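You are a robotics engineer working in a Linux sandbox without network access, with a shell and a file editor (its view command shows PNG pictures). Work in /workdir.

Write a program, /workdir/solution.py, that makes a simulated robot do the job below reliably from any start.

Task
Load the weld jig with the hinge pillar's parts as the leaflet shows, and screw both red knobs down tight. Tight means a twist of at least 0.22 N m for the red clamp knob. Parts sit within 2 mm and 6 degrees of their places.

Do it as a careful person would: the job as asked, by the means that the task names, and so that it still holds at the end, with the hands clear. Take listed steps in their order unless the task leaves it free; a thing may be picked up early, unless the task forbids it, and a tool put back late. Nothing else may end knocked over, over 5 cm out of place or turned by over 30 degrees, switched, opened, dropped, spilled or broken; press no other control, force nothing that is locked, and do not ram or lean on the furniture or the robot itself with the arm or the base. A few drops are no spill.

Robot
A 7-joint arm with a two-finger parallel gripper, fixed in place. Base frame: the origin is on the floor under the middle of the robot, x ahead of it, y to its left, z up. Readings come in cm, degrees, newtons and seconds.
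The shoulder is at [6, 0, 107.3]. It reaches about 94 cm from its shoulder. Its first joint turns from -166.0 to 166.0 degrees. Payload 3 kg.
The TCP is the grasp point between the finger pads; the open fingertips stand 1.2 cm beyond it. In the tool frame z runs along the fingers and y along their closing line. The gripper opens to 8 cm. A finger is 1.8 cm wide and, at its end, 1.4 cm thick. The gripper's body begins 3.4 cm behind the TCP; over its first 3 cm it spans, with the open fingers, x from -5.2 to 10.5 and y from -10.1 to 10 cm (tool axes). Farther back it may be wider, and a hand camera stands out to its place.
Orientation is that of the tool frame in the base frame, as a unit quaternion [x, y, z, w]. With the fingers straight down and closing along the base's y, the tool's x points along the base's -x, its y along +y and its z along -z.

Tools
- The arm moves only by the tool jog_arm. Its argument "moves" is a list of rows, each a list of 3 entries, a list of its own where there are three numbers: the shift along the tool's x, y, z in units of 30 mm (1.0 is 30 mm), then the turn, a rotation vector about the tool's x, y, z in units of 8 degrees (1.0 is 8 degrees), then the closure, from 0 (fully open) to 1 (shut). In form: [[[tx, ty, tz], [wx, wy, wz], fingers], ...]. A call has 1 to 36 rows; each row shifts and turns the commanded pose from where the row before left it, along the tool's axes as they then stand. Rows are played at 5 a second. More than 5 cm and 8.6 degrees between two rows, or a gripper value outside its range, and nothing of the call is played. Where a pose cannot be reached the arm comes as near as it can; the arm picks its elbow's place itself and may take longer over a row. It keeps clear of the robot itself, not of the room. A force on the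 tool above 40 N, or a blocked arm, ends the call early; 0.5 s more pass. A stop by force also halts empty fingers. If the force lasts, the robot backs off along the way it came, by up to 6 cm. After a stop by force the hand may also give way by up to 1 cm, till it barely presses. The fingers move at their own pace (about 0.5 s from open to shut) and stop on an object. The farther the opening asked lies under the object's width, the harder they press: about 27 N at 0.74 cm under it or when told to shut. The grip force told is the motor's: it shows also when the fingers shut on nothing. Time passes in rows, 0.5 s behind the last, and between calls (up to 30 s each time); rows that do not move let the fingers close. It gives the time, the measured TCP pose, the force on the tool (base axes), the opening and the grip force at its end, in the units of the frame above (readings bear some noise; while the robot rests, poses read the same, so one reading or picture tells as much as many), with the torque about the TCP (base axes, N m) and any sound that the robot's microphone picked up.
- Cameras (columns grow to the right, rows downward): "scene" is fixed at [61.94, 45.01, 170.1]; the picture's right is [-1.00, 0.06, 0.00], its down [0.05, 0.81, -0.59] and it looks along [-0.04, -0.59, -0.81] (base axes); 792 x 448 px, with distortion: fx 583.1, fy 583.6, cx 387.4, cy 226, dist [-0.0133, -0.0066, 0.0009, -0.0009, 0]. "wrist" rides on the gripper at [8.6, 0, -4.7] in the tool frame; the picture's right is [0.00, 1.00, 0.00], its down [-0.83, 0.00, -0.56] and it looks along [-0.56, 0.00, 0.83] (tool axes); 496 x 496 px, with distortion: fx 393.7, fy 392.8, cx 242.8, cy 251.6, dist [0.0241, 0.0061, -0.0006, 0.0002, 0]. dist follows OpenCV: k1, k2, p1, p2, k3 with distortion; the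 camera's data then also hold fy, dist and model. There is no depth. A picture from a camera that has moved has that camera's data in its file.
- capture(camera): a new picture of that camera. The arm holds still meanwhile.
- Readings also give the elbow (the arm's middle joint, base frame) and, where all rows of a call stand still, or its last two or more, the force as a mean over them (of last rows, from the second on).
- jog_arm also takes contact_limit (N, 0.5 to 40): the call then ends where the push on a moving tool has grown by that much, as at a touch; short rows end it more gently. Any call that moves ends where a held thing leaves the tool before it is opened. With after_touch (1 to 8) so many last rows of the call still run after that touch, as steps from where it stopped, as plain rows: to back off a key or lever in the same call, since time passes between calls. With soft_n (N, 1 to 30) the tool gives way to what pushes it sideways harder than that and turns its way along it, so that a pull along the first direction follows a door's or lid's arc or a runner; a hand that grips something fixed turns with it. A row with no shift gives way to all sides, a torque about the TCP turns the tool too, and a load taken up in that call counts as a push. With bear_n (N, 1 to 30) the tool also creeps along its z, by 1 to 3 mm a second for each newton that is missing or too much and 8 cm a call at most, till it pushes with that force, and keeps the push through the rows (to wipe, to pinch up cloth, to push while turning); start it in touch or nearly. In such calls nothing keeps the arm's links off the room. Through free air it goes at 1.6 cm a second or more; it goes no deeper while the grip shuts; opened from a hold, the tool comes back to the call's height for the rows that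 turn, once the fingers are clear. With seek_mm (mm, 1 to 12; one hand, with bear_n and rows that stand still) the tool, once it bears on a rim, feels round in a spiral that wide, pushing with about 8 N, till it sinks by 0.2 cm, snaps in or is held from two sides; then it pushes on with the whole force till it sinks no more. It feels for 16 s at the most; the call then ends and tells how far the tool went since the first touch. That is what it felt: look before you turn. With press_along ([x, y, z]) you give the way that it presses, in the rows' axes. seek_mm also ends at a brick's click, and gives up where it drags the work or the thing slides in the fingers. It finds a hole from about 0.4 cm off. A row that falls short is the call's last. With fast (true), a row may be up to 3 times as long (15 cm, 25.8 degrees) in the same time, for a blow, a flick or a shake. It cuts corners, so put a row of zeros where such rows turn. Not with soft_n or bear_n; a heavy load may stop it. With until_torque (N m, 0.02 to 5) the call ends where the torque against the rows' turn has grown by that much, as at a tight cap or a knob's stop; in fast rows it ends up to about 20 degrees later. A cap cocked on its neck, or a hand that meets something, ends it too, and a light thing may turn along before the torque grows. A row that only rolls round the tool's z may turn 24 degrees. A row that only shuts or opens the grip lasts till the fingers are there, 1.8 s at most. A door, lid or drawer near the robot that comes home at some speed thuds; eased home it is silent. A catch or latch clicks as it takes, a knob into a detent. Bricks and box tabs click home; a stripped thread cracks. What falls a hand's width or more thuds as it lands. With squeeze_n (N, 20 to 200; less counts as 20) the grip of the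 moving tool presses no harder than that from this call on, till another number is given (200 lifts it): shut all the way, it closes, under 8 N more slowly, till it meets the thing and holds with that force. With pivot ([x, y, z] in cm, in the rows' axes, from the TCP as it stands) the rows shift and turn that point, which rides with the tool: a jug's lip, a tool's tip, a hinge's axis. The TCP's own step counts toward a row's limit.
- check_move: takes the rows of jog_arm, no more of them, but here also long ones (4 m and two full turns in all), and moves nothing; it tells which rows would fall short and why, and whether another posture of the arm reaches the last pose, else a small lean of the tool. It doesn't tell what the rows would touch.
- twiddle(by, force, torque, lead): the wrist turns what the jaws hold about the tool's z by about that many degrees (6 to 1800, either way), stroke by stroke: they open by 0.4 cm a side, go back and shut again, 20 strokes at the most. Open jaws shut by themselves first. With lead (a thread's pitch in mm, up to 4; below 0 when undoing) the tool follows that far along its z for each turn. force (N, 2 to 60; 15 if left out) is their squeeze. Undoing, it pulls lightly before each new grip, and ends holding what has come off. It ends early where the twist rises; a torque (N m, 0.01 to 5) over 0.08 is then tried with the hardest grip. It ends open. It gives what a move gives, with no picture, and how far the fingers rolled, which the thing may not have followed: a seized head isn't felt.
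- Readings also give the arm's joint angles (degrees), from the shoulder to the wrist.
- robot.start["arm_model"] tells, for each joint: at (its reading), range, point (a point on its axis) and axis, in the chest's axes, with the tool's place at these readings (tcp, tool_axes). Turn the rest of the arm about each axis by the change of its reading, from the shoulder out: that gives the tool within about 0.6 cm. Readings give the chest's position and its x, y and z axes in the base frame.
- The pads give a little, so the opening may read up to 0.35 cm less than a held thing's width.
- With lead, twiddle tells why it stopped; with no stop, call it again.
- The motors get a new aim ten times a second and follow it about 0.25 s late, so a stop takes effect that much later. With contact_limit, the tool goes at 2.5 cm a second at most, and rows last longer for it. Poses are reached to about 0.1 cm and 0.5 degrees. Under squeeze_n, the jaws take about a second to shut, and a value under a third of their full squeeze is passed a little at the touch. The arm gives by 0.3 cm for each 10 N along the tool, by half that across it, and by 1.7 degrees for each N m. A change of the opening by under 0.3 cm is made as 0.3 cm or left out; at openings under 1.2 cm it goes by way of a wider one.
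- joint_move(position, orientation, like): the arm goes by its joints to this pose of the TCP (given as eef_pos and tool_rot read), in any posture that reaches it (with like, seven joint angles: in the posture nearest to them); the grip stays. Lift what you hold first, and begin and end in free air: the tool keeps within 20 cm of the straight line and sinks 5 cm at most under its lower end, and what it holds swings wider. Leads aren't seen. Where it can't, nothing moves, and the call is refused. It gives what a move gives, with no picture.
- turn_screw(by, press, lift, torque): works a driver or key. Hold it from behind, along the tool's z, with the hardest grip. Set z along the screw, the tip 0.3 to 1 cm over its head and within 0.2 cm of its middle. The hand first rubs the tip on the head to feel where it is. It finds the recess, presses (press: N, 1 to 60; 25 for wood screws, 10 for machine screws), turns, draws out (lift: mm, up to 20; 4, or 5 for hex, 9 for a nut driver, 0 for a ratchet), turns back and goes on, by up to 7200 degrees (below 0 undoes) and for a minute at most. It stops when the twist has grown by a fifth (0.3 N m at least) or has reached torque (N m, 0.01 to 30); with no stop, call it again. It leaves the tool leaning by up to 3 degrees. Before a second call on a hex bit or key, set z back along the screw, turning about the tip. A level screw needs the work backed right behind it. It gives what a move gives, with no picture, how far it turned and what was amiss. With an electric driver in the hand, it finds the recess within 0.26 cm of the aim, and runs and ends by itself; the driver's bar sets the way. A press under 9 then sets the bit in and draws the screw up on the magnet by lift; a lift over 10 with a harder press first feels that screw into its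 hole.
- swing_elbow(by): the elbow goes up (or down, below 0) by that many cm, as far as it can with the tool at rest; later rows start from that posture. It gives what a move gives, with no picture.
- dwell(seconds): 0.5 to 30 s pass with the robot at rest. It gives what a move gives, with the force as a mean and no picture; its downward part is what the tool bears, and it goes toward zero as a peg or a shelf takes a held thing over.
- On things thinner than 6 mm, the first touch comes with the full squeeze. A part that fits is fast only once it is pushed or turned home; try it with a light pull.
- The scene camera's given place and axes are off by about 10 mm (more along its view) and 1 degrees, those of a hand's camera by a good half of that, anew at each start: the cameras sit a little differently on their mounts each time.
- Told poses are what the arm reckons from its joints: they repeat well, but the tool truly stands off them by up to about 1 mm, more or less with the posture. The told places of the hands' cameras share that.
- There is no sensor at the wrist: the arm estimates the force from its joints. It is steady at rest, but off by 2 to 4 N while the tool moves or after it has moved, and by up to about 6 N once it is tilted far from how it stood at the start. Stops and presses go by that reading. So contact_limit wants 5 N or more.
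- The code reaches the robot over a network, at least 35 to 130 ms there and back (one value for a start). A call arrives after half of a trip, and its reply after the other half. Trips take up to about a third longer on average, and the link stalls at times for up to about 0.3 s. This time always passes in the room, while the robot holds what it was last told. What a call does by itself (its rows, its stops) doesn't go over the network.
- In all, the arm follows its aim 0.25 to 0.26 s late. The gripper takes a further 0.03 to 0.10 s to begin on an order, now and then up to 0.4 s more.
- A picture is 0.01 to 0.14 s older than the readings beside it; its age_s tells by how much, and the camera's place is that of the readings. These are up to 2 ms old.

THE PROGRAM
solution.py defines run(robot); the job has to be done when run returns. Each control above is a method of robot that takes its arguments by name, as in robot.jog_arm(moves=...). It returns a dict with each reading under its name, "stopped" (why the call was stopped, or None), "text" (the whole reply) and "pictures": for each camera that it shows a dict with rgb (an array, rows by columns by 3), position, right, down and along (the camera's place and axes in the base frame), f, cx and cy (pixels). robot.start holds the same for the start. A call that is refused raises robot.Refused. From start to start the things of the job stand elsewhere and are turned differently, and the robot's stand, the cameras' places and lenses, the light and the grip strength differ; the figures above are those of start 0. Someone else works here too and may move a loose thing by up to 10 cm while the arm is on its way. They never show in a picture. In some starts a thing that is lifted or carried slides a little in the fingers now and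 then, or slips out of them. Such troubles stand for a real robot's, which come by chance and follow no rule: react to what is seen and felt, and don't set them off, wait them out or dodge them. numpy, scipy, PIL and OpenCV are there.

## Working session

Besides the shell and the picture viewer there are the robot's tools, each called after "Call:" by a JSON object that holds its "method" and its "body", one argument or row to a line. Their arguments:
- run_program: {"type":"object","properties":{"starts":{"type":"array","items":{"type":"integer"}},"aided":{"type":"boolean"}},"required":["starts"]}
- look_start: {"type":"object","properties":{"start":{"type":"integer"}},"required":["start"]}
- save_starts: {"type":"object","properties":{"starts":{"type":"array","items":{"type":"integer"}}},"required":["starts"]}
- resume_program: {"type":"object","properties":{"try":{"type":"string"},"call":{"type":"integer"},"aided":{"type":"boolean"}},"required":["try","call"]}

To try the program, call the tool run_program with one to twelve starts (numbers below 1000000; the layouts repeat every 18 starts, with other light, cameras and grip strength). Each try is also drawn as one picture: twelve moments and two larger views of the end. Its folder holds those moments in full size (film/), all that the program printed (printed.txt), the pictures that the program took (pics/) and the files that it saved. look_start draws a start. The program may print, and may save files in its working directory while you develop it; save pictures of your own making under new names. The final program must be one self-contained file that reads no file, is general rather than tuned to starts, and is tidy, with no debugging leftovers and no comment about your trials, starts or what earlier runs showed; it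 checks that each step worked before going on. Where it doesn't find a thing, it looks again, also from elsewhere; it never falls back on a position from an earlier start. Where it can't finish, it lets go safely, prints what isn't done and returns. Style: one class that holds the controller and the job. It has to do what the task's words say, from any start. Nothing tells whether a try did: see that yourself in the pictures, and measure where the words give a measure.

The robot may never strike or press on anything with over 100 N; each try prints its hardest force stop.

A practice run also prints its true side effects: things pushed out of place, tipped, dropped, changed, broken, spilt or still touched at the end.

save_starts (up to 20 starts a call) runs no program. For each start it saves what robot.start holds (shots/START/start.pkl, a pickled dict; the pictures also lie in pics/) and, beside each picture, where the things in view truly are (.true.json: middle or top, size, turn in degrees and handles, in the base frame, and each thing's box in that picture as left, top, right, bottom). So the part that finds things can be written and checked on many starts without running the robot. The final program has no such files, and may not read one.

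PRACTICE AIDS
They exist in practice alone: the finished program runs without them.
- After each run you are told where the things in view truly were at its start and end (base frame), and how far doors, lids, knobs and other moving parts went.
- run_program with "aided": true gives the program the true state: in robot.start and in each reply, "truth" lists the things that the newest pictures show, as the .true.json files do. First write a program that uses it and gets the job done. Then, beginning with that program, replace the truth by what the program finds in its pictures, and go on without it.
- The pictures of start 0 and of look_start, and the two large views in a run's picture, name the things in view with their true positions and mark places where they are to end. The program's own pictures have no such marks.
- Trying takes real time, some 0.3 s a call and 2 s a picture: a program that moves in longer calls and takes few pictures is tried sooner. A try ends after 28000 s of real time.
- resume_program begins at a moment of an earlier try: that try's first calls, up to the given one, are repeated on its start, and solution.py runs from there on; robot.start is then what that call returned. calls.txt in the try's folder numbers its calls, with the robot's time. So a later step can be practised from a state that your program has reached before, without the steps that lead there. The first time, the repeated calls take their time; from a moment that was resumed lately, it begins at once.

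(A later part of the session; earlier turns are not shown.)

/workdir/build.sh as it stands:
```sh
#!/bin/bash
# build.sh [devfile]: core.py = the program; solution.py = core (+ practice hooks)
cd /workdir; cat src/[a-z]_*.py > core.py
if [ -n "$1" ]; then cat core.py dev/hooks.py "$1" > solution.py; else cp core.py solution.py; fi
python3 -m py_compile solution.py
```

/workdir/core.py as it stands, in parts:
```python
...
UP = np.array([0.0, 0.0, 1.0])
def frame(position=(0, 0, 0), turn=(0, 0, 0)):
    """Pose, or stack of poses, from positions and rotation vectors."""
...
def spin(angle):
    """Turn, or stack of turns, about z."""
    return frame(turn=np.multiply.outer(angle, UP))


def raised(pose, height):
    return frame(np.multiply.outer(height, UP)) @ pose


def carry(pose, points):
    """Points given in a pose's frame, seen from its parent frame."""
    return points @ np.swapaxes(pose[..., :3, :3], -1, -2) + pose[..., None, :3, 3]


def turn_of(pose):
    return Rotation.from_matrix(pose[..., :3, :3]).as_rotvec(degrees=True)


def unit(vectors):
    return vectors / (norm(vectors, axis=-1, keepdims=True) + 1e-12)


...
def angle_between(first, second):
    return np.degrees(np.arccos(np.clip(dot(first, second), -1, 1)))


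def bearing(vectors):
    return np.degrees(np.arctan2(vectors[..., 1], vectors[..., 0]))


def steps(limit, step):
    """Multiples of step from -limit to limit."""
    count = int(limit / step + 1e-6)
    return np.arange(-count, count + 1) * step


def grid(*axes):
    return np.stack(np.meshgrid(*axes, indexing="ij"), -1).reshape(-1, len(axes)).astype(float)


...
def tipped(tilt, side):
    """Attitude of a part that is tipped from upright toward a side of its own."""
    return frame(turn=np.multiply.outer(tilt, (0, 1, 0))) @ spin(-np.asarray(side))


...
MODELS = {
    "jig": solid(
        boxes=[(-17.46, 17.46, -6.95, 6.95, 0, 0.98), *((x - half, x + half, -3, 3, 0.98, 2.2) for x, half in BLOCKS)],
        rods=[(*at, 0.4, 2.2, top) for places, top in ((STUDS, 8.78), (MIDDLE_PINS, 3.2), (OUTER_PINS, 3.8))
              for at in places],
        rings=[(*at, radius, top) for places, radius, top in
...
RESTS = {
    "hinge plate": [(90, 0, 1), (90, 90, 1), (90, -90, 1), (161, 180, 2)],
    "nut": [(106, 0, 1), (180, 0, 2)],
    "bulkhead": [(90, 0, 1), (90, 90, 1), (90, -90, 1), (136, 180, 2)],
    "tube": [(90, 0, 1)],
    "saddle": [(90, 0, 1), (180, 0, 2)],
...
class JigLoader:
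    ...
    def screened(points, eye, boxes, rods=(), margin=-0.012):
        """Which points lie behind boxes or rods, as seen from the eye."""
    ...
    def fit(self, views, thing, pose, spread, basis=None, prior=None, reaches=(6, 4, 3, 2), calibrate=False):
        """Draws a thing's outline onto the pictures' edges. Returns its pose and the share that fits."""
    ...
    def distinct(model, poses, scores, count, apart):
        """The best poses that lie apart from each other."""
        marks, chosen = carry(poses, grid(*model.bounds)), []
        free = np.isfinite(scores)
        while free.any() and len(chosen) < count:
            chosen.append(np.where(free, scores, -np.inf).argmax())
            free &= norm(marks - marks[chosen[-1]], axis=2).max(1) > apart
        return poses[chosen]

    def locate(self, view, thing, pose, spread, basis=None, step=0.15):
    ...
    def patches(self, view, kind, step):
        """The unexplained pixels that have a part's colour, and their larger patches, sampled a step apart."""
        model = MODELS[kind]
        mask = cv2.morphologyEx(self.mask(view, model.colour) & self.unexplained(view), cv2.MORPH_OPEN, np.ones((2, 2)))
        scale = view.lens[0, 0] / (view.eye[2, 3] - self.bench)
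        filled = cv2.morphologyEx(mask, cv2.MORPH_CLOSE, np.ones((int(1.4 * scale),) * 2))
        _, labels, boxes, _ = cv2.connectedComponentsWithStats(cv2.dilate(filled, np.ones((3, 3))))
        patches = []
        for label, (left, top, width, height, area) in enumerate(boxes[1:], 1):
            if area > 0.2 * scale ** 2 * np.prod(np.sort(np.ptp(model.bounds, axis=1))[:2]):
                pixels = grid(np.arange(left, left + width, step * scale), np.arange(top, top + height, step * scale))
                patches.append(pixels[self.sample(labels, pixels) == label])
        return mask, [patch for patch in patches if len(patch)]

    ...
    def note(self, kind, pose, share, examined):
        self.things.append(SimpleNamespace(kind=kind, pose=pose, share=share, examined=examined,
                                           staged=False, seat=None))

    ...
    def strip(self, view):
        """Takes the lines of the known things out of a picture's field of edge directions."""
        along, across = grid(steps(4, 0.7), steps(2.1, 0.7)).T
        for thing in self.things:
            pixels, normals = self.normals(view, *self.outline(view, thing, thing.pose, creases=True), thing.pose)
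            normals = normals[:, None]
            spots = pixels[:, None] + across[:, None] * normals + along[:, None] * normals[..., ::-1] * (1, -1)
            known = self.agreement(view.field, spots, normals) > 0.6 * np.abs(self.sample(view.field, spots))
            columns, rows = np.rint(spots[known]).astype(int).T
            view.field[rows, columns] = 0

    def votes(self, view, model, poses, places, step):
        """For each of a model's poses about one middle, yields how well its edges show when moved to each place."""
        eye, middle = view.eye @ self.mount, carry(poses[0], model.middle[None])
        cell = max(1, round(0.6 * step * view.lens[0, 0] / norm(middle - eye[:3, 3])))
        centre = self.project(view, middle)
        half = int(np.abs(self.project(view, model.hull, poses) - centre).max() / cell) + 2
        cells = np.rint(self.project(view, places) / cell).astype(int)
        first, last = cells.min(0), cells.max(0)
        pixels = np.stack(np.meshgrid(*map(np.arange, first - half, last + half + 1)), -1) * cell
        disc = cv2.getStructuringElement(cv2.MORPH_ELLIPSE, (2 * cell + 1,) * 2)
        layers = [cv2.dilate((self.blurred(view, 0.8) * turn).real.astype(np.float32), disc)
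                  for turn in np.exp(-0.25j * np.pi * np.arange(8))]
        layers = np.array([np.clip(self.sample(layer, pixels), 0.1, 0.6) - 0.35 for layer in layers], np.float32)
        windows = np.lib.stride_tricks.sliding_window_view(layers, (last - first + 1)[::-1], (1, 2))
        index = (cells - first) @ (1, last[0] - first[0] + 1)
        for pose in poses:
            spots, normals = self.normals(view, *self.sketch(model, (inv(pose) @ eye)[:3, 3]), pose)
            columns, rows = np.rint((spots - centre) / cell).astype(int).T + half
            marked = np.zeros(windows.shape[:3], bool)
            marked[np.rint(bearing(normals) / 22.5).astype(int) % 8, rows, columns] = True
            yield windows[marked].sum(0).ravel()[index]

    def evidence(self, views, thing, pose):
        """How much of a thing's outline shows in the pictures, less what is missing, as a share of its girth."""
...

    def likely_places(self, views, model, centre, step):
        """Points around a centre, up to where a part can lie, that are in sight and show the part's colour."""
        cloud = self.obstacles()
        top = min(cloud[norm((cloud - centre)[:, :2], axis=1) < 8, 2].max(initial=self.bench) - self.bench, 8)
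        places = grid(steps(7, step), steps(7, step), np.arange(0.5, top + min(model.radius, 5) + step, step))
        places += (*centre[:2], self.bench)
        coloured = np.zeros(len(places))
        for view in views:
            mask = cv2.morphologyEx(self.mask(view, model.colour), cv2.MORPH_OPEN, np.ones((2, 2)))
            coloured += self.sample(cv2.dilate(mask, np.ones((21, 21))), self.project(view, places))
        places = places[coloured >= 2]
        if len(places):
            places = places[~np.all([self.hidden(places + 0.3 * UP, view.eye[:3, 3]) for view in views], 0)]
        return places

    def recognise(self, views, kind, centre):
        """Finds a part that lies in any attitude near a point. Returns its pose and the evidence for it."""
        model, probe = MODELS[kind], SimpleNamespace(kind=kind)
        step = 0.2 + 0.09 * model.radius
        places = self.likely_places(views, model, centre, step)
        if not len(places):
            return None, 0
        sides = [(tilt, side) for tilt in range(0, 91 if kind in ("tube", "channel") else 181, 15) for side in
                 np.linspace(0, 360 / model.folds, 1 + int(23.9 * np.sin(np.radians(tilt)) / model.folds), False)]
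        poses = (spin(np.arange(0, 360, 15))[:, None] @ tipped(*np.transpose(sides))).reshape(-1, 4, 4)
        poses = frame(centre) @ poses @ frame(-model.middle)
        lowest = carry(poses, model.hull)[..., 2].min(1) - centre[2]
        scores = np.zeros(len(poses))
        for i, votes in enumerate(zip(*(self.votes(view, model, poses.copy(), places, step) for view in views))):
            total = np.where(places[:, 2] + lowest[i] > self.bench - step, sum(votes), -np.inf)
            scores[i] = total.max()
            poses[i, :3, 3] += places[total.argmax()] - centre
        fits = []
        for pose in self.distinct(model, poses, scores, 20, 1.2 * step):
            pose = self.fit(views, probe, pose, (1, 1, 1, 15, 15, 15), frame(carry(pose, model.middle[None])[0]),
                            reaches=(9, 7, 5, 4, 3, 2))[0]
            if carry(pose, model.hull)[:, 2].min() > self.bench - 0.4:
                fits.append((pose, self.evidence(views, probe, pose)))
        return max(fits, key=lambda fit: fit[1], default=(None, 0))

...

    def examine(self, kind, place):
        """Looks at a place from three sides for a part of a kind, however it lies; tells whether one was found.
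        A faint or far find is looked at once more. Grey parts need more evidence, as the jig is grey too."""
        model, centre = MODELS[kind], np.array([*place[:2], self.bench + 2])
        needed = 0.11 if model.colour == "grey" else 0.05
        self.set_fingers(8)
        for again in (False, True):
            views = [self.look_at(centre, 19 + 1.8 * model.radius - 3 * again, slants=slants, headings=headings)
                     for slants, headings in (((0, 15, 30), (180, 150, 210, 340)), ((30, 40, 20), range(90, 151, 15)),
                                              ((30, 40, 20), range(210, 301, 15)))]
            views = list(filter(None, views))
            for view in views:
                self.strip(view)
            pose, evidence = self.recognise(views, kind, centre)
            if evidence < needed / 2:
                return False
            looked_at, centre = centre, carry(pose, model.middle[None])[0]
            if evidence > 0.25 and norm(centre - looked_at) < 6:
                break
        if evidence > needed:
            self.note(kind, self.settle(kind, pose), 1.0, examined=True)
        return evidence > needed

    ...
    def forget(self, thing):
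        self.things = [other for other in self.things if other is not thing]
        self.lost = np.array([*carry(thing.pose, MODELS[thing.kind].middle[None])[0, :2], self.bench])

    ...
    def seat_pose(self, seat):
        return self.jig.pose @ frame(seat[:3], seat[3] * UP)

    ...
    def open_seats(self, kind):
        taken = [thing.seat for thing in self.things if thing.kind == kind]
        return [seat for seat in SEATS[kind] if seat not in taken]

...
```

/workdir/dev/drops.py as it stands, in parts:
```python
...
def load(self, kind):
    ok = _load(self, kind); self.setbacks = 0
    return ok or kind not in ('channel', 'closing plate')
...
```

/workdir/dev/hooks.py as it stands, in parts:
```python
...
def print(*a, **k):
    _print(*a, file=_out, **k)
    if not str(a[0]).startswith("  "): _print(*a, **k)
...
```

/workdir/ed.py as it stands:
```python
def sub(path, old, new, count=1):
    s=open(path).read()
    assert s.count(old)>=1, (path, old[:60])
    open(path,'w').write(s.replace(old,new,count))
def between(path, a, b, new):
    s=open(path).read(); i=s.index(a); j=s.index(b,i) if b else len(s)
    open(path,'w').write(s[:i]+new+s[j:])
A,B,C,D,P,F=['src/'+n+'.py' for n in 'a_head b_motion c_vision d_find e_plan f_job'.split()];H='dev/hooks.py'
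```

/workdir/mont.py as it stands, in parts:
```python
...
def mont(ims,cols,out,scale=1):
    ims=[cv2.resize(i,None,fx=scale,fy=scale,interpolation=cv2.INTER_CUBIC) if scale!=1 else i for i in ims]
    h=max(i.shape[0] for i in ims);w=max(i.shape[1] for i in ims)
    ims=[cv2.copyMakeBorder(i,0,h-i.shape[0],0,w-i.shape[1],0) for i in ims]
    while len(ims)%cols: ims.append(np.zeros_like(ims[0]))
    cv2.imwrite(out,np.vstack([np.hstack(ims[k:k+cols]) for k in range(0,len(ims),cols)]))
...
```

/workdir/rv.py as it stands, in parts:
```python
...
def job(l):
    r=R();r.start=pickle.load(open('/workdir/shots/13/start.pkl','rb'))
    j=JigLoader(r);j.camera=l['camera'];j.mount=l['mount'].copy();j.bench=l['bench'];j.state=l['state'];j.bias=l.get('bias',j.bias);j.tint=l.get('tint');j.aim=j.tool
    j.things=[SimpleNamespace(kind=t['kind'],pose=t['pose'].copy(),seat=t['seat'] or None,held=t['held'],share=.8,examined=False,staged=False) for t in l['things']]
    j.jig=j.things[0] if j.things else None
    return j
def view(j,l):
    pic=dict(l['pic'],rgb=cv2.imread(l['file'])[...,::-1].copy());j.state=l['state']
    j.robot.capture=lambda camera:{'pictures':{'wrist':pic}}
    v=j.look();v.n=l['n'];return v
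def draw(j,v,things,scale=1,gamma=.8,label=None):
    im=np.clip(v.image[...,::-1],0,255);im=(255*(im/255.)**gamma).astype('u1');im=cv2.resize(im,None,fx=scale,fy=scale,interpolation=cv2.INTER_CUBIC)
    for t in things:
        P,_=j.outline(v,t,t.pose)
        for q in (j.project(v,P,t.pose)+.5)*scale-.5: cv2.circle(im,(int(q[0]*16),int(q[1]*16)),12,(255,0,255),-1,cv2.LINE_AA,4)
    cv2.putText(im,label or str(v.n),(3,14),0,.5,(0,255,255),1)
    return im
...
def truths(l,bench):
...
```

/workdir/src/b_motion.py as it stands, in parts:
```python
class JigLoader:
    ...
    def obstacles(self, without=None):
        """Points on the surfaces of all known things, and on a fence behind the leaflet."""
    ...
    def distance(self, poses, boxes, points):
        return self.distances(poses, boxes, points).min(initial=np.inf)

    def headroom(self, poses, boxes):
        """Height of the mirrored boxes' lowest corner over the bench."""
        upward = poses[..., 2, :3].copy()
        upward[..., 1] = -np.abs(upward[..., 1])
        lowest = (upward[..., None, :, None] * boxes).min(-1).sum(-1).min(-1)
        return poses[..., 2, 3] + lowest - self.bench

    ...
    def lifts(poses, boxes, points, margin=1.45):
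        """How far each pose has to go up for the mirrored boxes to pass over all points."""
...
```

```bash
cd /workdir && cp -r src src_v2 && python3 - <<'E'
from ed import *
# occupied
sub(D,"""        model = MODELS[kind]
        return any(self.distance(pose, model.bounds[None], carry(other.pose, MODELS[other.kind].body.mean(0)[None])) < 0
                   for other in self.things if other is not self.held)
""","""        middles = np.vstack([self.middle(other.kind, other.pose) for other in self.things])
        return self.distance(pose, MODELS[kind].bounds[None], middles) < 0

    @staticmethod
    def middle(kind, pose):
        return carry(pose, MODELS[kind].middle[None])[..., 0, :]
""")
sub(C,"""        marks, chosen = carry(poses, grid(*model.bounds)), []
        free = np.isfinite(scores)
        while free.any() and len(chosen) < count:
            chosen.append(np.where(free, scores, -np.inf).argmax())
            free &= norm(marks - marks[chosen[-1]], axis=2).max(1) > apart
        return poses[chosen]
""","""        corners = grid(*model.bounds) * ((0, 0, 1) if model.folds > 2 else 1)
        marks, chosen = carry(poses, corners), []
        free = np.isfinite(scores)
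        while free.any() and len(chosen) < count:
            chosen.append(np.where(free, scores, -np.inf).argmax())
            for twin in carry(poses[chosen[-1]] @ model.twins[:2], corners):
                free &= norm(marks - twin, axis=2).max(1) > apart
        return poses[chosen]
""")
sub(D,'''"""Takes the lines of the known things out of a picture's field of edge directions."""''','''"""Dims the lines of the known things in a picture's field of edge directions, so that they prove nothing."""''')
sub(D,"view.field[rows, columns] = 0\n","view.field[rows, columns] *= 0.28 / np.maximum(np.abs(view.field[rows, columns]), 0.28)\n")
between(D,"    def recognise(self","    def examine(self",'''    def guesses(self, views, kind, centre):
        """The poses near a point, in any attitude, at which a part's edges show best."""
        model = MODELS[kind]
        step, angle = 0.2 + 0.09 * min(model.radius, 7), 15 if kind in RESTS else 7.5
        places = self.likely_places(views, model, centre, step)
        if not len(places):
            return []
        sides = [(tilt, side) for tilt in np.arange(0, 91 if kind == "tube" else 181 if kind in RESTS else 46, angle)
                 for side in np.linspace(0, 360 / model.folds,
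                                         1 + int(359 / angle * np.sin(np.radians(tilt)) / model.folds), False)]
        poses = (spin(np.arange(0, 360, angle))[:, None] @ tipped(*np.transpose(sides))).reshape(-1, 4, 4)
        poses = frame(centre) @ poses @ frame(-model.middle)
        lowest = carry(poses, model.hull)[..., 2].min(1) - centre[2]
        scores = np.zeros(len(poses))
        for i, votes in enumerate(zip(*(self.votes(view, model, poses.copy(), places, step) for view in views))):
            total = np.where(places[:, 2] + lowest[i] > self.bench - step, sum(votes), -np.inf)
            scores[i] = total.max()
            poses[i, :3, 3] += places[total.argmax()] - centre
        return self.distinct(model, poses, scores, 24, step + 0.15 * model.radius)

    def settle(self, kind, pose):
        """The nearest pose in which a part rests on the bench, if that is close by; else None."""
        model, down = MODELS[kind], -pose[2, :3]
        rests = np.concatenate([tipped(*rest[:2]) @ model.twins for rest in [(0, 0), *RESTS.get(kind, [])]])
        rest = -rests[(-rests[:, 2, :3] @ down).argmax(), 2, :3]
        angle = angle_between(rest, down)
        pose = pose @ frame(model.middle, unit(np.cross(rest, down)) * angle) @ frame(-model.middle)
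        height = carry(pose, model.hull)[:, 2].min() - self.bench
        return raised(pose, -height) if angle < 18 and height < 0.8 else None

    def possible(self, kind, pose):
        """Whether a part at this pose would lie on something and cut through nothing."""
        model, middle = MODELS[kind], self.middle(kind, pose)[None]
        inner = middle + 0.8 * (carry(pose, model.surface) - middle)
        cut = np.any([self.screened(carry(inv(thing.pose), inner), carry(inv(thing.pose), middle)[0],
                                    MODELS[thing.kind].boxes) for thing in self.things], 0)
        height = carry(pose, model.hull)[:, 2].min() - self.bench
        gap = min(height, -self.lifts(pose[None], model.bounds[None], self.obstacles(), 0.1)[0])
        return height > -0.4 and gap < 0.4 and cut.mean() < 0.15

    def recognise(self, views, kind, centre):
        """Finds a part that lies in any attitude near a point. Returns its pose and the evidence for it.
        A rest on the bench or on a seat is likelier than any other pose."""
        probe, fits = SimpleNamespace(kind=kind), []
        trials = [(self.seat_pose(seat), (0.1, 0.1, 0.1, 1, 1, 1), 0.03) for seat in self.open_seats(kind)]
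        for pose in self.guesses(views, kind, centre):
            pose = self.fit(views, probe, pose, (1, 1, 1, 15, 15, 15), frame(self.middle(kind, pose)),
                            reaches=(9, 7, 5, 4))[0]
            trials += [(pose, (0.3, 0.3, 0.3, 5, 5, 5), 0), (self.settle(kind, pose), (0.5, 0.5, 0, 0, 0, 8), 0.05)]
        for pose, spread, bonus in trials:
            if pose is not None:
                pose = self.fit(views, probe, pose, spread, frame(self.middle(kind, pose)))[0]
                if self.possible(kind, pose):
                    fits.append((pose, self.evidence(views, probe, pose) + bonus))
        return max(fits, key=lambda fit: fit[1], default=(None, 0))

''')
sub(D,"""            looked_at, centre = centre, carry(pose, model.middle[None])[0]
""","""            looked_at, centre = centre, self.middle(kind, pose)
""")
sub(D,"""            self.note(kind, self.settle(kind, pose), 1.0, examined=True)
""","""            self.note(kind, pose @ spin(bearing(-pose[2, :3]) * (model.folds > 2)), 1.0, examined=True)
""")
sub(D,"np.array([*carry(thing.pose, MODELS[thing.kind].middle[None])[0, :2], self.bench])","np.array([*self.middle(thing.kind, thing.pose)[:2], self.bench])")
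sub(B,"""        lowest = (upward[..., None, :, None] * boxes).min(-1).sum(-1).min(-1)
""","""        lowest = (upward @ boxes.mean(2).T - np.abs(upward) @ np.ptp(boxes, axis=2).T / 2).min(-1)
""")
E
./build.sh dev/drops.py; (timeout 560 python3 t_rec.py pos 017_start1 017_start2 017_start12 > tmp/r1.txt 2>&1; cp tmp/pos.png tmp/pos1.png) & (timeout 560 python3 t_rec.py pos 017_start4 017_start6 017_start11 > tmp/r2.txt 2>&1 ); wait; cat tmp/r1.txt tmp/r2.txt
```

```text
start1 65 hinge plate ev 0.47 sh 0.73 J [44.1 -9.8  1.1] tilt 0 | err 0.20 tilt 0 12s
start1 71 hinge plate ev 0.65 sh 0.75 J [44.1 -9.8  1.1] tilt 0 | err 0.17 tilt 0 12s
start1 92 hinge plate ev 0.36 sh 0.73 J [36.7 -6.7  1.1] tilt 0 | err 0.25 tilt 2 12s
start1 133 hinge plate ev 0.43 sh 0.80 J [43.2 -1.3  1.1] tilt 0 | err 0.26 tilt 0 12s
start1 223 nut ev 0.51 sh 0.72 J [ -3.5 -12.9   0.6] tilt 0 | err 0.12 tilt 0 6s
start1 264 nut ev 0.40 sh 0.66 J [10.7 -4.9  5.8] tilt 2 | err 0.14 tilt 0 5s
start1 326 bulkhead ev 0.23 sh 0.59 J [-3.8 -0.2  5. ] tilt 24 | err 0.19 tilt 88 12s
start1 332 bulkhead ev 0.22 sh 0.67 J [-3.7 -0.1  5. ] tilt 89 | err 0.15 tilt 88 10s
start1 361 bulkhead ev 0.34 sh 0.72 J [-32.3 -10.5   1.4] tilt 90 | err 0.12 tilt 90 9s
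start1 499 bulkhead ev 0.33 sh 0.72 J [-16.2 -11.9   1.4] tilt 90 | err 0.12 tilt 90 10s
start1 558 bulkhead ev 0.34 sh 0.72 J [-16.  -12.1   1.4] tilt 90 | err 0.12 tilt 90 9s
start1 596 bulkhead ev 0.42 sh 0.76 J [ 4.  -0.1  3.6] tilt 0 | err 0.23 tilt 0 10s
start1 792 closing plate ev 0.19 sh 0.62 J [3.  0.1 8. ] tilt 13 | err 0.25 tilt 13 16s
start1 801 closing plate ev -0.10 sh 0.18 J [-1.8  0.3 10.3] tilt 49 | err 5.13 tilt 13 15s
start1 808 closing plate ev -0.05 sh 0.23 J [4.3 1.9 9.4] tilt 35 | err 2.54 tilt 13 19s
start1 834 closing plate ev 0.23 sh 0.66 J [3.  0.1 8. ] tilt 13 | err 0.25 tilt 13 19s
start2 60 channel ev 0.33 sh 0.71 J [-13.1   3.9   7. ] tilt 23 | err 0.13 tilt 23 21s
start2 89 channel ev 0.28 sh 0.70 J [-13.1   3.9   7. ] tilt 23 | err 0.16 tilt 23 23s
start2 95 channel ev 0.30 sh 0.70 J [-13.1   3.9   7. ] tilt 23 | err 0.16 tilt 23 18s
start2 179 nut ev 0.63 sh 0.69 J [-18.8   3.    0.6] tilt 0 | err 0.12 tilt 0 5s
start2 321 bulkhead ev 0.38 sh 0.67 J [ 3.7 -0.   4.1] tilt 63 | err 0.16 tilt 63 8s
start2 601 bridge ev 0.48 sh 0.72 J [4.3 9.6 1.3] tilt 180 | err 0.10 tilt 180 9s
start2 610 bridge ev 0.48 sh 0.79 J [4.3 9.6 1.3] tilt 180 | err 0.11 tilt 180 14s
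start12 70 hinge plate ev 0.45 sh 0.76 J [ 43.1 -12.5   1.1] tilt 0 | err 0.06 tilt 0 16s
start12 132 nut ev 0.15 sh 0.48 J [-11.7   2.8   3.6] tilt 105 | err 0.13 tilt 107 4s
start12 138 nut ev 0.15 sh 0.49 J [-11.7   2.8   3.6] tilt 105 | err 0.11 tilt 107 3s
start4 56 hinge plate ev 0.41 sh 0.73 J [ 44.5 -10.2   1.1] tilt 0 | err 0.08 tilt 0 8s
start4 138 nut ev 0.51 sh 0.75 J [-21.9  -2.    0.6] tilt 0 | err 0.12 tilt 0 5s
start4 261 tube ev 0.29 sh 0.63 J [ -8.7 -10.6   0.9] tilt 90 | err 0.08 tilt 90 5s
start4 267 tube ev 0.11 sh 0.44 J [ -8.7 -10.6   0.9] tilt 90 | err 0.05 tilt 90 5s
start4 512 closing plate ev 0.49 sh 0.92 J [ 26.9 -14.8   1.1] tilt 0 | err 0.21 tilt 0 18s
start4 533 closing plate ev -0.04 sh 0.28 J [3.4 1.3 6. ] tilt 37 | err 4.28 tilt 30 21s
start4 542 closing plate ev -0.07 sh 0.27 J [ 3.2 -2.2  8.5] tilt 23 | err 0.57 tilt 30 18s
start4 592 closing plate ev -0.08 sh 0.19 J [ 3.5 -2.9 12.1] tilt 38 | err 3.33 tilt 30 18s
start6 68 hinge plate ev 0.27 sh 0.65 J [17.9  7.3  2. ] tilt 25 | err 0.16 tilt 25 17s
start6 74 hinge plate ev 0.43 sh 0.71 J [17.8  7.3  2.1] tilt 24 | err 0.11 tilt 25 8s
start6 176 nut ev 0.54 sh 0.79 J [-10.5  -8.2   0.6] tilt 180 | err 0.17 tilt 180 5s
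start6 182 nut ev 0.52 sh 0.77 J [-10.5  -8.2   0.6] tilt 180 | err 0.17 tilt 180 6s
start6 476 bulkhead ev 0.13 sh 0.55 J [ 2.8 -7.5  3.7] tilt 90 | err 0.18 tilt 90 11s
start6 482 bulkhead ev 0.15 sh 0.56 J [ 2.8 -7.4  3.6] tilt 90 | err 0.17 tilt 90 9s
start6 508 bulkhead ev 0.28 sh 0.71 J [-31.1  -3.8   3.4] tilt 90 | err 0.19 tilt 90 8s
start6 541 bulkhead ev 0.40 sh 0.78 J [27.5 11.9  1.3] tilt 0 | err 0.23 tilt 0 10s
start6 663 bridge ev 0.24 sh 0.74 J [3.4 5.9 4.6] tilt 47 | err 0.21 tilt 47 10s
start6 669 bridge ev 0.34 sh 0.76 J [3.4 5.9 4.6] tilt 47 | err 0.22 tilt 47 9s
start11 69 hinge plate ev 0.60 sh 0.76 J [11.1  1.1  5.2] tilt 31 | err 0.04 tilt 31 18s
start11 150 nut ev 0.41 sh 0.71 J [12.2 -1.3  3.4] tilt 176 | err 0.08 tilt 180 5s
start11 156 nut ev 0.41 sh 0.71 J [12.2 -1.3  3.3] tilt 180 | err 0.01 tilt 180 5s
start11 531 saddle ev 0.37 sh 0.74 J [-6.1 -9.5  0.8] tilt 180 | err 0.08 tilt 180 9s
start11 544 saddle ev 0.47 sh 0.72 J [-6.1 -9.5  0.8] tilt 180 | err 0.09 tilt 180 6s
start11 804 bridge ev 0.08 sh 0.33 J [5.8 0.2 8. ] tilt 164 | err 1.41 tilt 0 9s
start11 821 bridge ev 0.45 sh 0.77 J [ 8.1 13.6  1.3] tilt 0 | err 0.04 tilt 0 9s
start11 827 bridge ev 0.63 sh 0.73 J [ 8.  13.7  1.3] tilt 0 | err 0.04 tilt 0 8s
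start11 868 knob ev 0.50 sh 0.82 J [19.2  6.3  1.2] tilt 0 | err 0.05 tilt 0 7s
```

```bash
cd /workdir && python3 - <<'E'
from ed import *
between(D,"    def possible(self","    def recognise(self",'''    def possible(self, kind, pose):
        """Whether a part at this pose would lie on something and cut through nothing."""
        model, cut = MODELS[kind], []
        for corners in model.corners:
            spokes = carry(raised(pose, 0.3), np.vstack([corners.mean(0), 0.8 * corners + 0.2 * corners.mean(0)]))
            own = [(carry(inv(thing.pose), spokes), MODELS[thing.kind].boxes) for thing in self.things]
            cut.append(np.any([self.screened(ends[1:], ends[0], boxes) for ends, boxes in own], 0).mean())
        height = carry(pose, model.hull)[:, 2].min() - self.bench
        gap = min(height, -self.lifts(pose[None], model.bounds[None], self.obstacles(), 0.1)[0])
        return height > -0.4 and gap < 0.4 and np.mean(cut) < 0.15

''')
E
./build.sh dev/drops.py; cat > t1.py <<'E'
from rv import *
import time
L={l['n']:l for l in load('017_start4')}
rng=np.random.default_rng(0);best=None
for n in (542,533):
    l=L[n];r=l['rec'];j=job(l);V=[view(j,L[k]) for k in r['ns']]
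    for v in V:j.strip(v)
    T=[t for k in r['ns'] for t in truths(L[k],l['bench']) if t.kind==r['kind']][0];print(T.raw)
    th=SimpleNamespace(kind=r['kind']);m=MODELS[th.kind]
    G=j.guesses(V,th.kind,r['centre'])
    if best is None:
        out=[]
        for side in range(0,360,15):
          for dy in (-8,0,8):
            p=frame(T.raw['centre'])@spin(T.raw['yaw']+dy)@spin(side)@tipped(30,side)@frame(-m.middle)
            p=j.fit(V,th,p,(1,1,1,15,15,15),frame(j.middle(th.kind,p)),reaches=(9,7,5,4,3,2))[0];out.append((j.evidence(V,th,p),p))
        e,best=max(out,key=lambda o:o[0])
    p=j.fit(V,th,best,(1,1,1,15,15,15),frame(j.middle(th.kind,best)))[0]
    print(n,j.evidence(V,th,p),j.possible(th.kind,p),j.middle(th.kind,p)-r['centre'],angle_between(UP,p[:3,2]))
    for g in G:
        o=max(inv(p)@g@m.twins,key=np.trace);print('  ',(j.middle(th.kind,g)-j.middle(th.kind,p)).round(1),turn_of(o).round(),end=';')
    print()
    mont([draw(j,v,[SimpleNamespace(kind=th.kind,pose=p)],1,.7) for v in V],3,'tmp/a.png')
E
python3 t1.py
```

```text
{'name': 'short closing plate', 'centre': [52.6, 13.6, 82.9], 'size': [15.6, 10.4, 2.6], 'yaw': 68.0, 'tilt': 30, 'foot_top_z': [79.2, 86.5]}
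542 0.24995374507921617 True [5.926 4.61  6.78 ] 29.689089069685547
   [-2.6 -0.5  0. ] [-15.   1.   5.];   [-0.1  0.4 -0.8] [51. -7.  0.];   [-1.8 -0.5 -1.6] [-14. -11.  -4.];   [ 0.7  1.2 -1.6] [ 56. -15.   3.];   [ 0.7  1.2 -3.3] [67. -3.  4.];   [-0.9 -1.3  2.5] [67. -4. -4.];   [ 0.7 -2.1  2.5] [44.  3.  2.];   [ 0.7  1.2 -2.5] [ 59. -25.   5.];   [-1.8 -0.5  0.8] [44.  2. 10.];   [-0.9 -1.3  1.7] [ 70. -20.  -2.];   [-1.8 -1.3  2.5] [ 68. -26.   7.];   [-1.8 -0.5 -1.6] [-8.  1.  5.];   [ 0.7  1.2 -2.5] [59.  8.  1.];   [ 0.7 -2.1  2.5] [56. 15.  3.];   [ 0.7 -2.1  0.8] [35. -5. -2.];   [-0.9 -0.5  0.8] [ 49. -14.   9.];   [-0.1  2.  -3.3] [-7. -8.  6.];   [-0.1 -1.3  0.8] [ 74.  10. -14.];   [-2.6 -2.1  5. ] [ 11. -13.  -3.];   [-1.8 -0.5 -1.6] [-11.  17.   8.];   [-0.9  0.4 -0.8] [52. -1. 15.];   [-0.9 -1.3  2.5] [66. 12. -1.];   [-0.9  1.2 -2.5] [-10. -20.  -3.];   [0.7 1.2 0.8] [ 72. -18.  14.];
{'name': 'short closing plate', 'centre': [52.6, 13.6, 82.9], 'size': [15.6, 10.4, 2.6], 'yaw': 68.0, 'tilt': 30, 'foot_top_z': [79.2, 86.5]}
533 0.2078405661502395 True [-0.949 -1.711  6.782] 29.88448366676374
   [-2.4 -0.8 -0.8] [-15.  -5.   0.];   [0.9 0.9 0. ] [ 73. -18.  14.];   [2.6 0.1 0. ] [ 49. -14.   2.];   [1.8 0.9 0. ] [ 74. -11.   5.];   [2.6 0.9 0. ] [44.  3.  2.];   [ 0.9 -2.4  0.8] [37.  0. -1.];   [-0.7  1.7 -1.6] [-15.  -0.  -6.];   [ 1.8 -2.4  0. ] [42. 10.  1.];   [ 2.6  0.1 -1.6] [ 66. -11.  -1.];   [ 0.9 -2.4  1.7] [ 37. -14.  -0.];   [ 0.1 -1.6  0. ] [ 75.   2. -13.];   [0.9 0.9 0.8] [-8.  1.  5.];   [ 0.1  1.7 -2.5] [ 68. -26.   7.];   [ 0.1  8.4 -2.5] [-8. -7. 18.];   [-0.7  1.7 -1.6] [-11. -16.  -9.];   [ 0.1 -1.6  0.8] [75. -4. -4.];   [ 1.8 -2.4  0. ] [52.  0. -1.];   [-0.7  1.7 -0.8] [-7.  5. -1.];   [ 2.6  0.9 -0.8] [60.  0. -1.];   [ 0.1 -1.6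  0.8] [74. 11. -7.];   [1.8 0.9 0. ] [ 1. -7. -3.];   [ 1.8  0.9 -1.6] [-10. -20.  -3.];   [ 0.1  0.9 -0.8] [ 47. -27.   7.];   [ 0.1  8.4 -3.3] [-14. -14.  12.];
```

View /workdir/tmp/a.png

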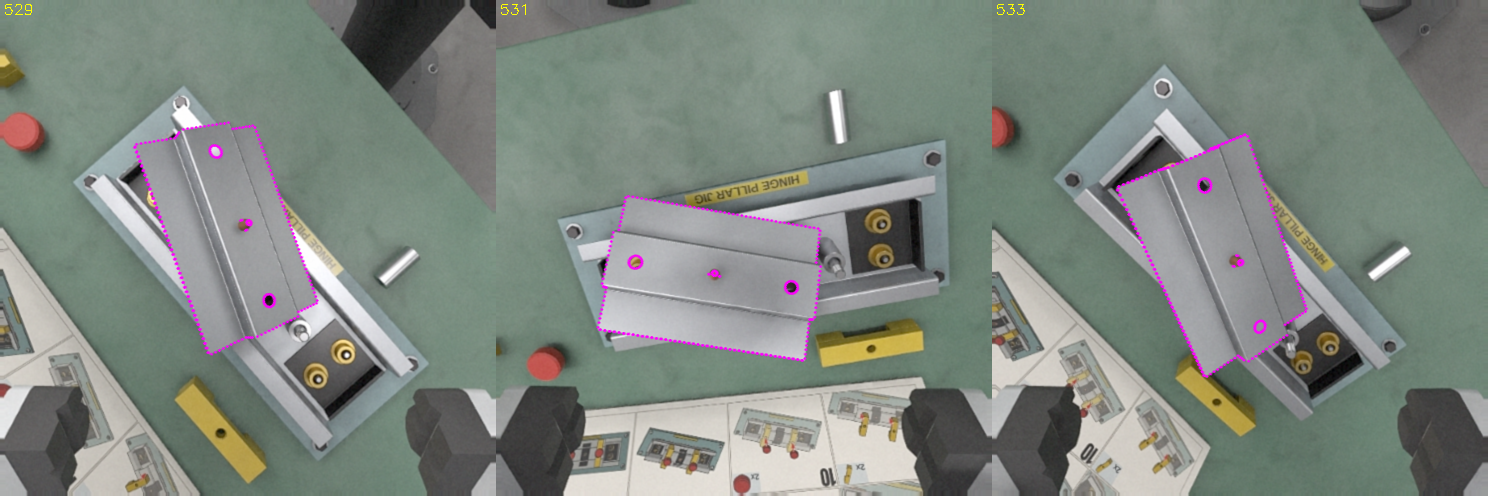

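```bash
cd /workdir && python3 - <<'E'
from ed import *
between(D,"    def guesses(self","    def settle(self",'''    def guesses(self, views, kind, centre):
        """Yields the poses near a point, in any attitude, at which a part's edges show best, height by height."""
        model = MODELS[kind]
        step, angle = 0.2 + 0.09 * min(model.radius, 7), 15 if kind in RESTS else 7.5
        sides = [(tilt, side) for tilt in np.arange(0, 91 if kind == "tube" else 181 if kind in RESTS else 46, angle)
                 for side in np.linspace(0, 360 / model.folds,
                                         1 + int(359 / angle * np.sin(np.radians(tilt)) / model.folds), False)]
        attitudes = (spin(np.arange(0, 360, angle))[:, None] @ tipped(*np.transpose(sides))).reshape(-1, 4, 4)
        attitudes = attitudes @ frame(-model.middle)
        depths = -carry(attitudes, model.hull)[..., 2].min(1)
        all_places, top = self.likely_places(views, model, centre, step)
        levels = (all_places[:, 2] - self.bench) // 4
        for places in (all_places[levels == level] for level in np.unique(levels)):
            resting = np.abs(places[:, 2] - depths[:, None] - (self.bench + top) / 2) < (top - self.bench) / 2 + step
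            middle = np.array([*centre[:2], places[:, 2].mean()])
            poses, resting = frame(middle) @ attitudes[resting.any(1)], resting[resting.any(1)]
            if len(poses):
                votes = sum(self.votes(view, model, poses, places, step) for view in views)
                votes[~resting] = -np.inf
                poses[:, :3, 3] += places[votes.argmax(1)] - middle
                yield from self.distinct(model, poses, votes.max(1), 12, step + 0.15 * model.radius)

''')
sub(D,'''"""For each of a model's poses about one middle, yields how well its edges show when moved to each place."""''','''"""For each of a model's poses about one middle, how well its edges show when moved to each place."""''')
sub(D,"""        for pose in poses:
            spots, normals = self.normals(view, *self.sketch""","""        votes = np.zeros((len(poses), len(places)), np.float32)
        for i, pose in enumerate(poses):
            spots, normals = self.normals(view, *self.sketch""")
sub(D,"""            yield windows[marked].sum(0).ravel()[index]
""","""            votes[i] = windows[marked].sum(0).ravel()[index]
        return votes
""")
between(D,"    def likely_places(self","        coloured = np.zeros",'''    def likely_places(self, views, model, centre, step):
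        """Points around a centre that are in sight and show a part's colour, and the highest top to lie on there."""
        cloud = self.obstacles()
        top = min(cloud[norm((cloud - centre)[:, :2], axis=1) < 10, 2].max(initial=self.bench), self.bench + 8)
        places = grid(steps(7, step), steps(7, step), np.arange(self.bench + 0.5, top + min(model.radius, 5.5), step))
        places[:, :2] += centre[:2]
''')
sub(D,"""view.eye[:3, 3]) for view in views], 0)]
        return places
""","""view.eye[:3, 3]) for view in views], 0)]
        return places, top
""")
E
./build.sh dev/drops.py; (timeout 570 python3 t_rec.py pos 017_start1:326,332,792,801,808,879 017_start2:50,60,321 017_start12:132 > tmp/r1.txt 2>&1; cp tmp/pos.png tmp/pos1.png) & (timeout 570 python3 t_rec.py pos 017_start4:267,533,542,592,512 017_start6:476,663,176 017_start11:804,69,150 > tmp/r2.txt 2>&1 ); wait; cat tmp/r1.txt tmp/r2.txt
```

```text
start1 326 bulkhead ev 0.23 sh 0.59 J [-3.8 -0.2  5. ] tilt 24 | err 0.19 tilt 88 20s
start1 332 bulkhead ev 0.22 sh 0.67 J [-3.7 -0.1  5. ] tilt 89 | err 0.15 tilt 88 21s
start1 792 closing plate ev 0.19 sh 0.63 J [3.  0.1 8. ] tilt 13 | err 0.25 tilt 13 47s
start1 801 closing plate ev 0.24 sh 0.69 J [3.  0.1 8. ] tilt 13 | err 0.25 tilt 13 44s
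start1 808 closing plate ev 0.20 sh 0.62 J [3.  0.1 8. ] tilt 13 | err 0.24 tilt 13 43s
start2 60 channel ev 0.33 sh 0.71 J [-13.1   3.9   7. ] tilt 23 | err 0.13 tilt 23 28s
start2 321 bulkhead ev 0.38 sh 0.67 J [ 3.7 -0.   4.1] tilt 63 | err 0.16 tilt 63 15s
start12 132 nut ev 0.15 sh 0.48 J [-11.7   2.8   3.6] tilt 105 | err 0.13 tilt 107 6s
start4 267 tube ev 0.11 sh 0.44 J [ -8.7 -10.6   0.9] tilt 90 | err 0.05 tilt 90 6s
start4 512 closing plate ev 0.49 sh 0.92 J [ 26.9 -14.8   1.1] tilt 0 | err 0.21 tilt 0 15s
start4 533 closing plate ev 0.21 sh 0.65 J [ 3.5 -1.8  8.8] tilt 30 | err 0.17 tilt 30 50s
start4 542 closing plate ev 0.25 sh 0.70 J [ 3.4 -1.8  8.8] tilt 30 | err 0.17 tilt 30 49s
start4 592 closing plate ev 0.26 sh 0.71 J [ 3.4 -1.8  8.7] tilt 30 | err 0.21 tilt 30 41s
start6 176 nut ev 0.54 sh 0.79 J [-10.5  -8.2   0.6] tilt 180 | err 0.17 tilt 180 6s
start6 476 bulkhead ev 0.14 sh 0.55 J [ 2.8 -7.5  3.7] tilt 90 | err 0.18 tilt 90 16s
start6 663 bridge ev 0.23 sh 0.74 J [3.4 5.9 4.6] tilt 47 | err 0.21 tilt 47 16s
start11 69 hinge plate ev 0.61 sh 0.76 J [11.1  1.1  5.2] tilt 31 | err 0.04 tilt 31 19s
start11 150 nut ev 0.43 sh 0.70 J [12.1 -1.3  3.3] tilt 178 | err 0.06 tilt 180 5s
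start11 804 bridge ev 0.64 sh 0.76 J [5.8 0.1 6.6] tilt 0 | err 0.05 tilt 0 12s
```

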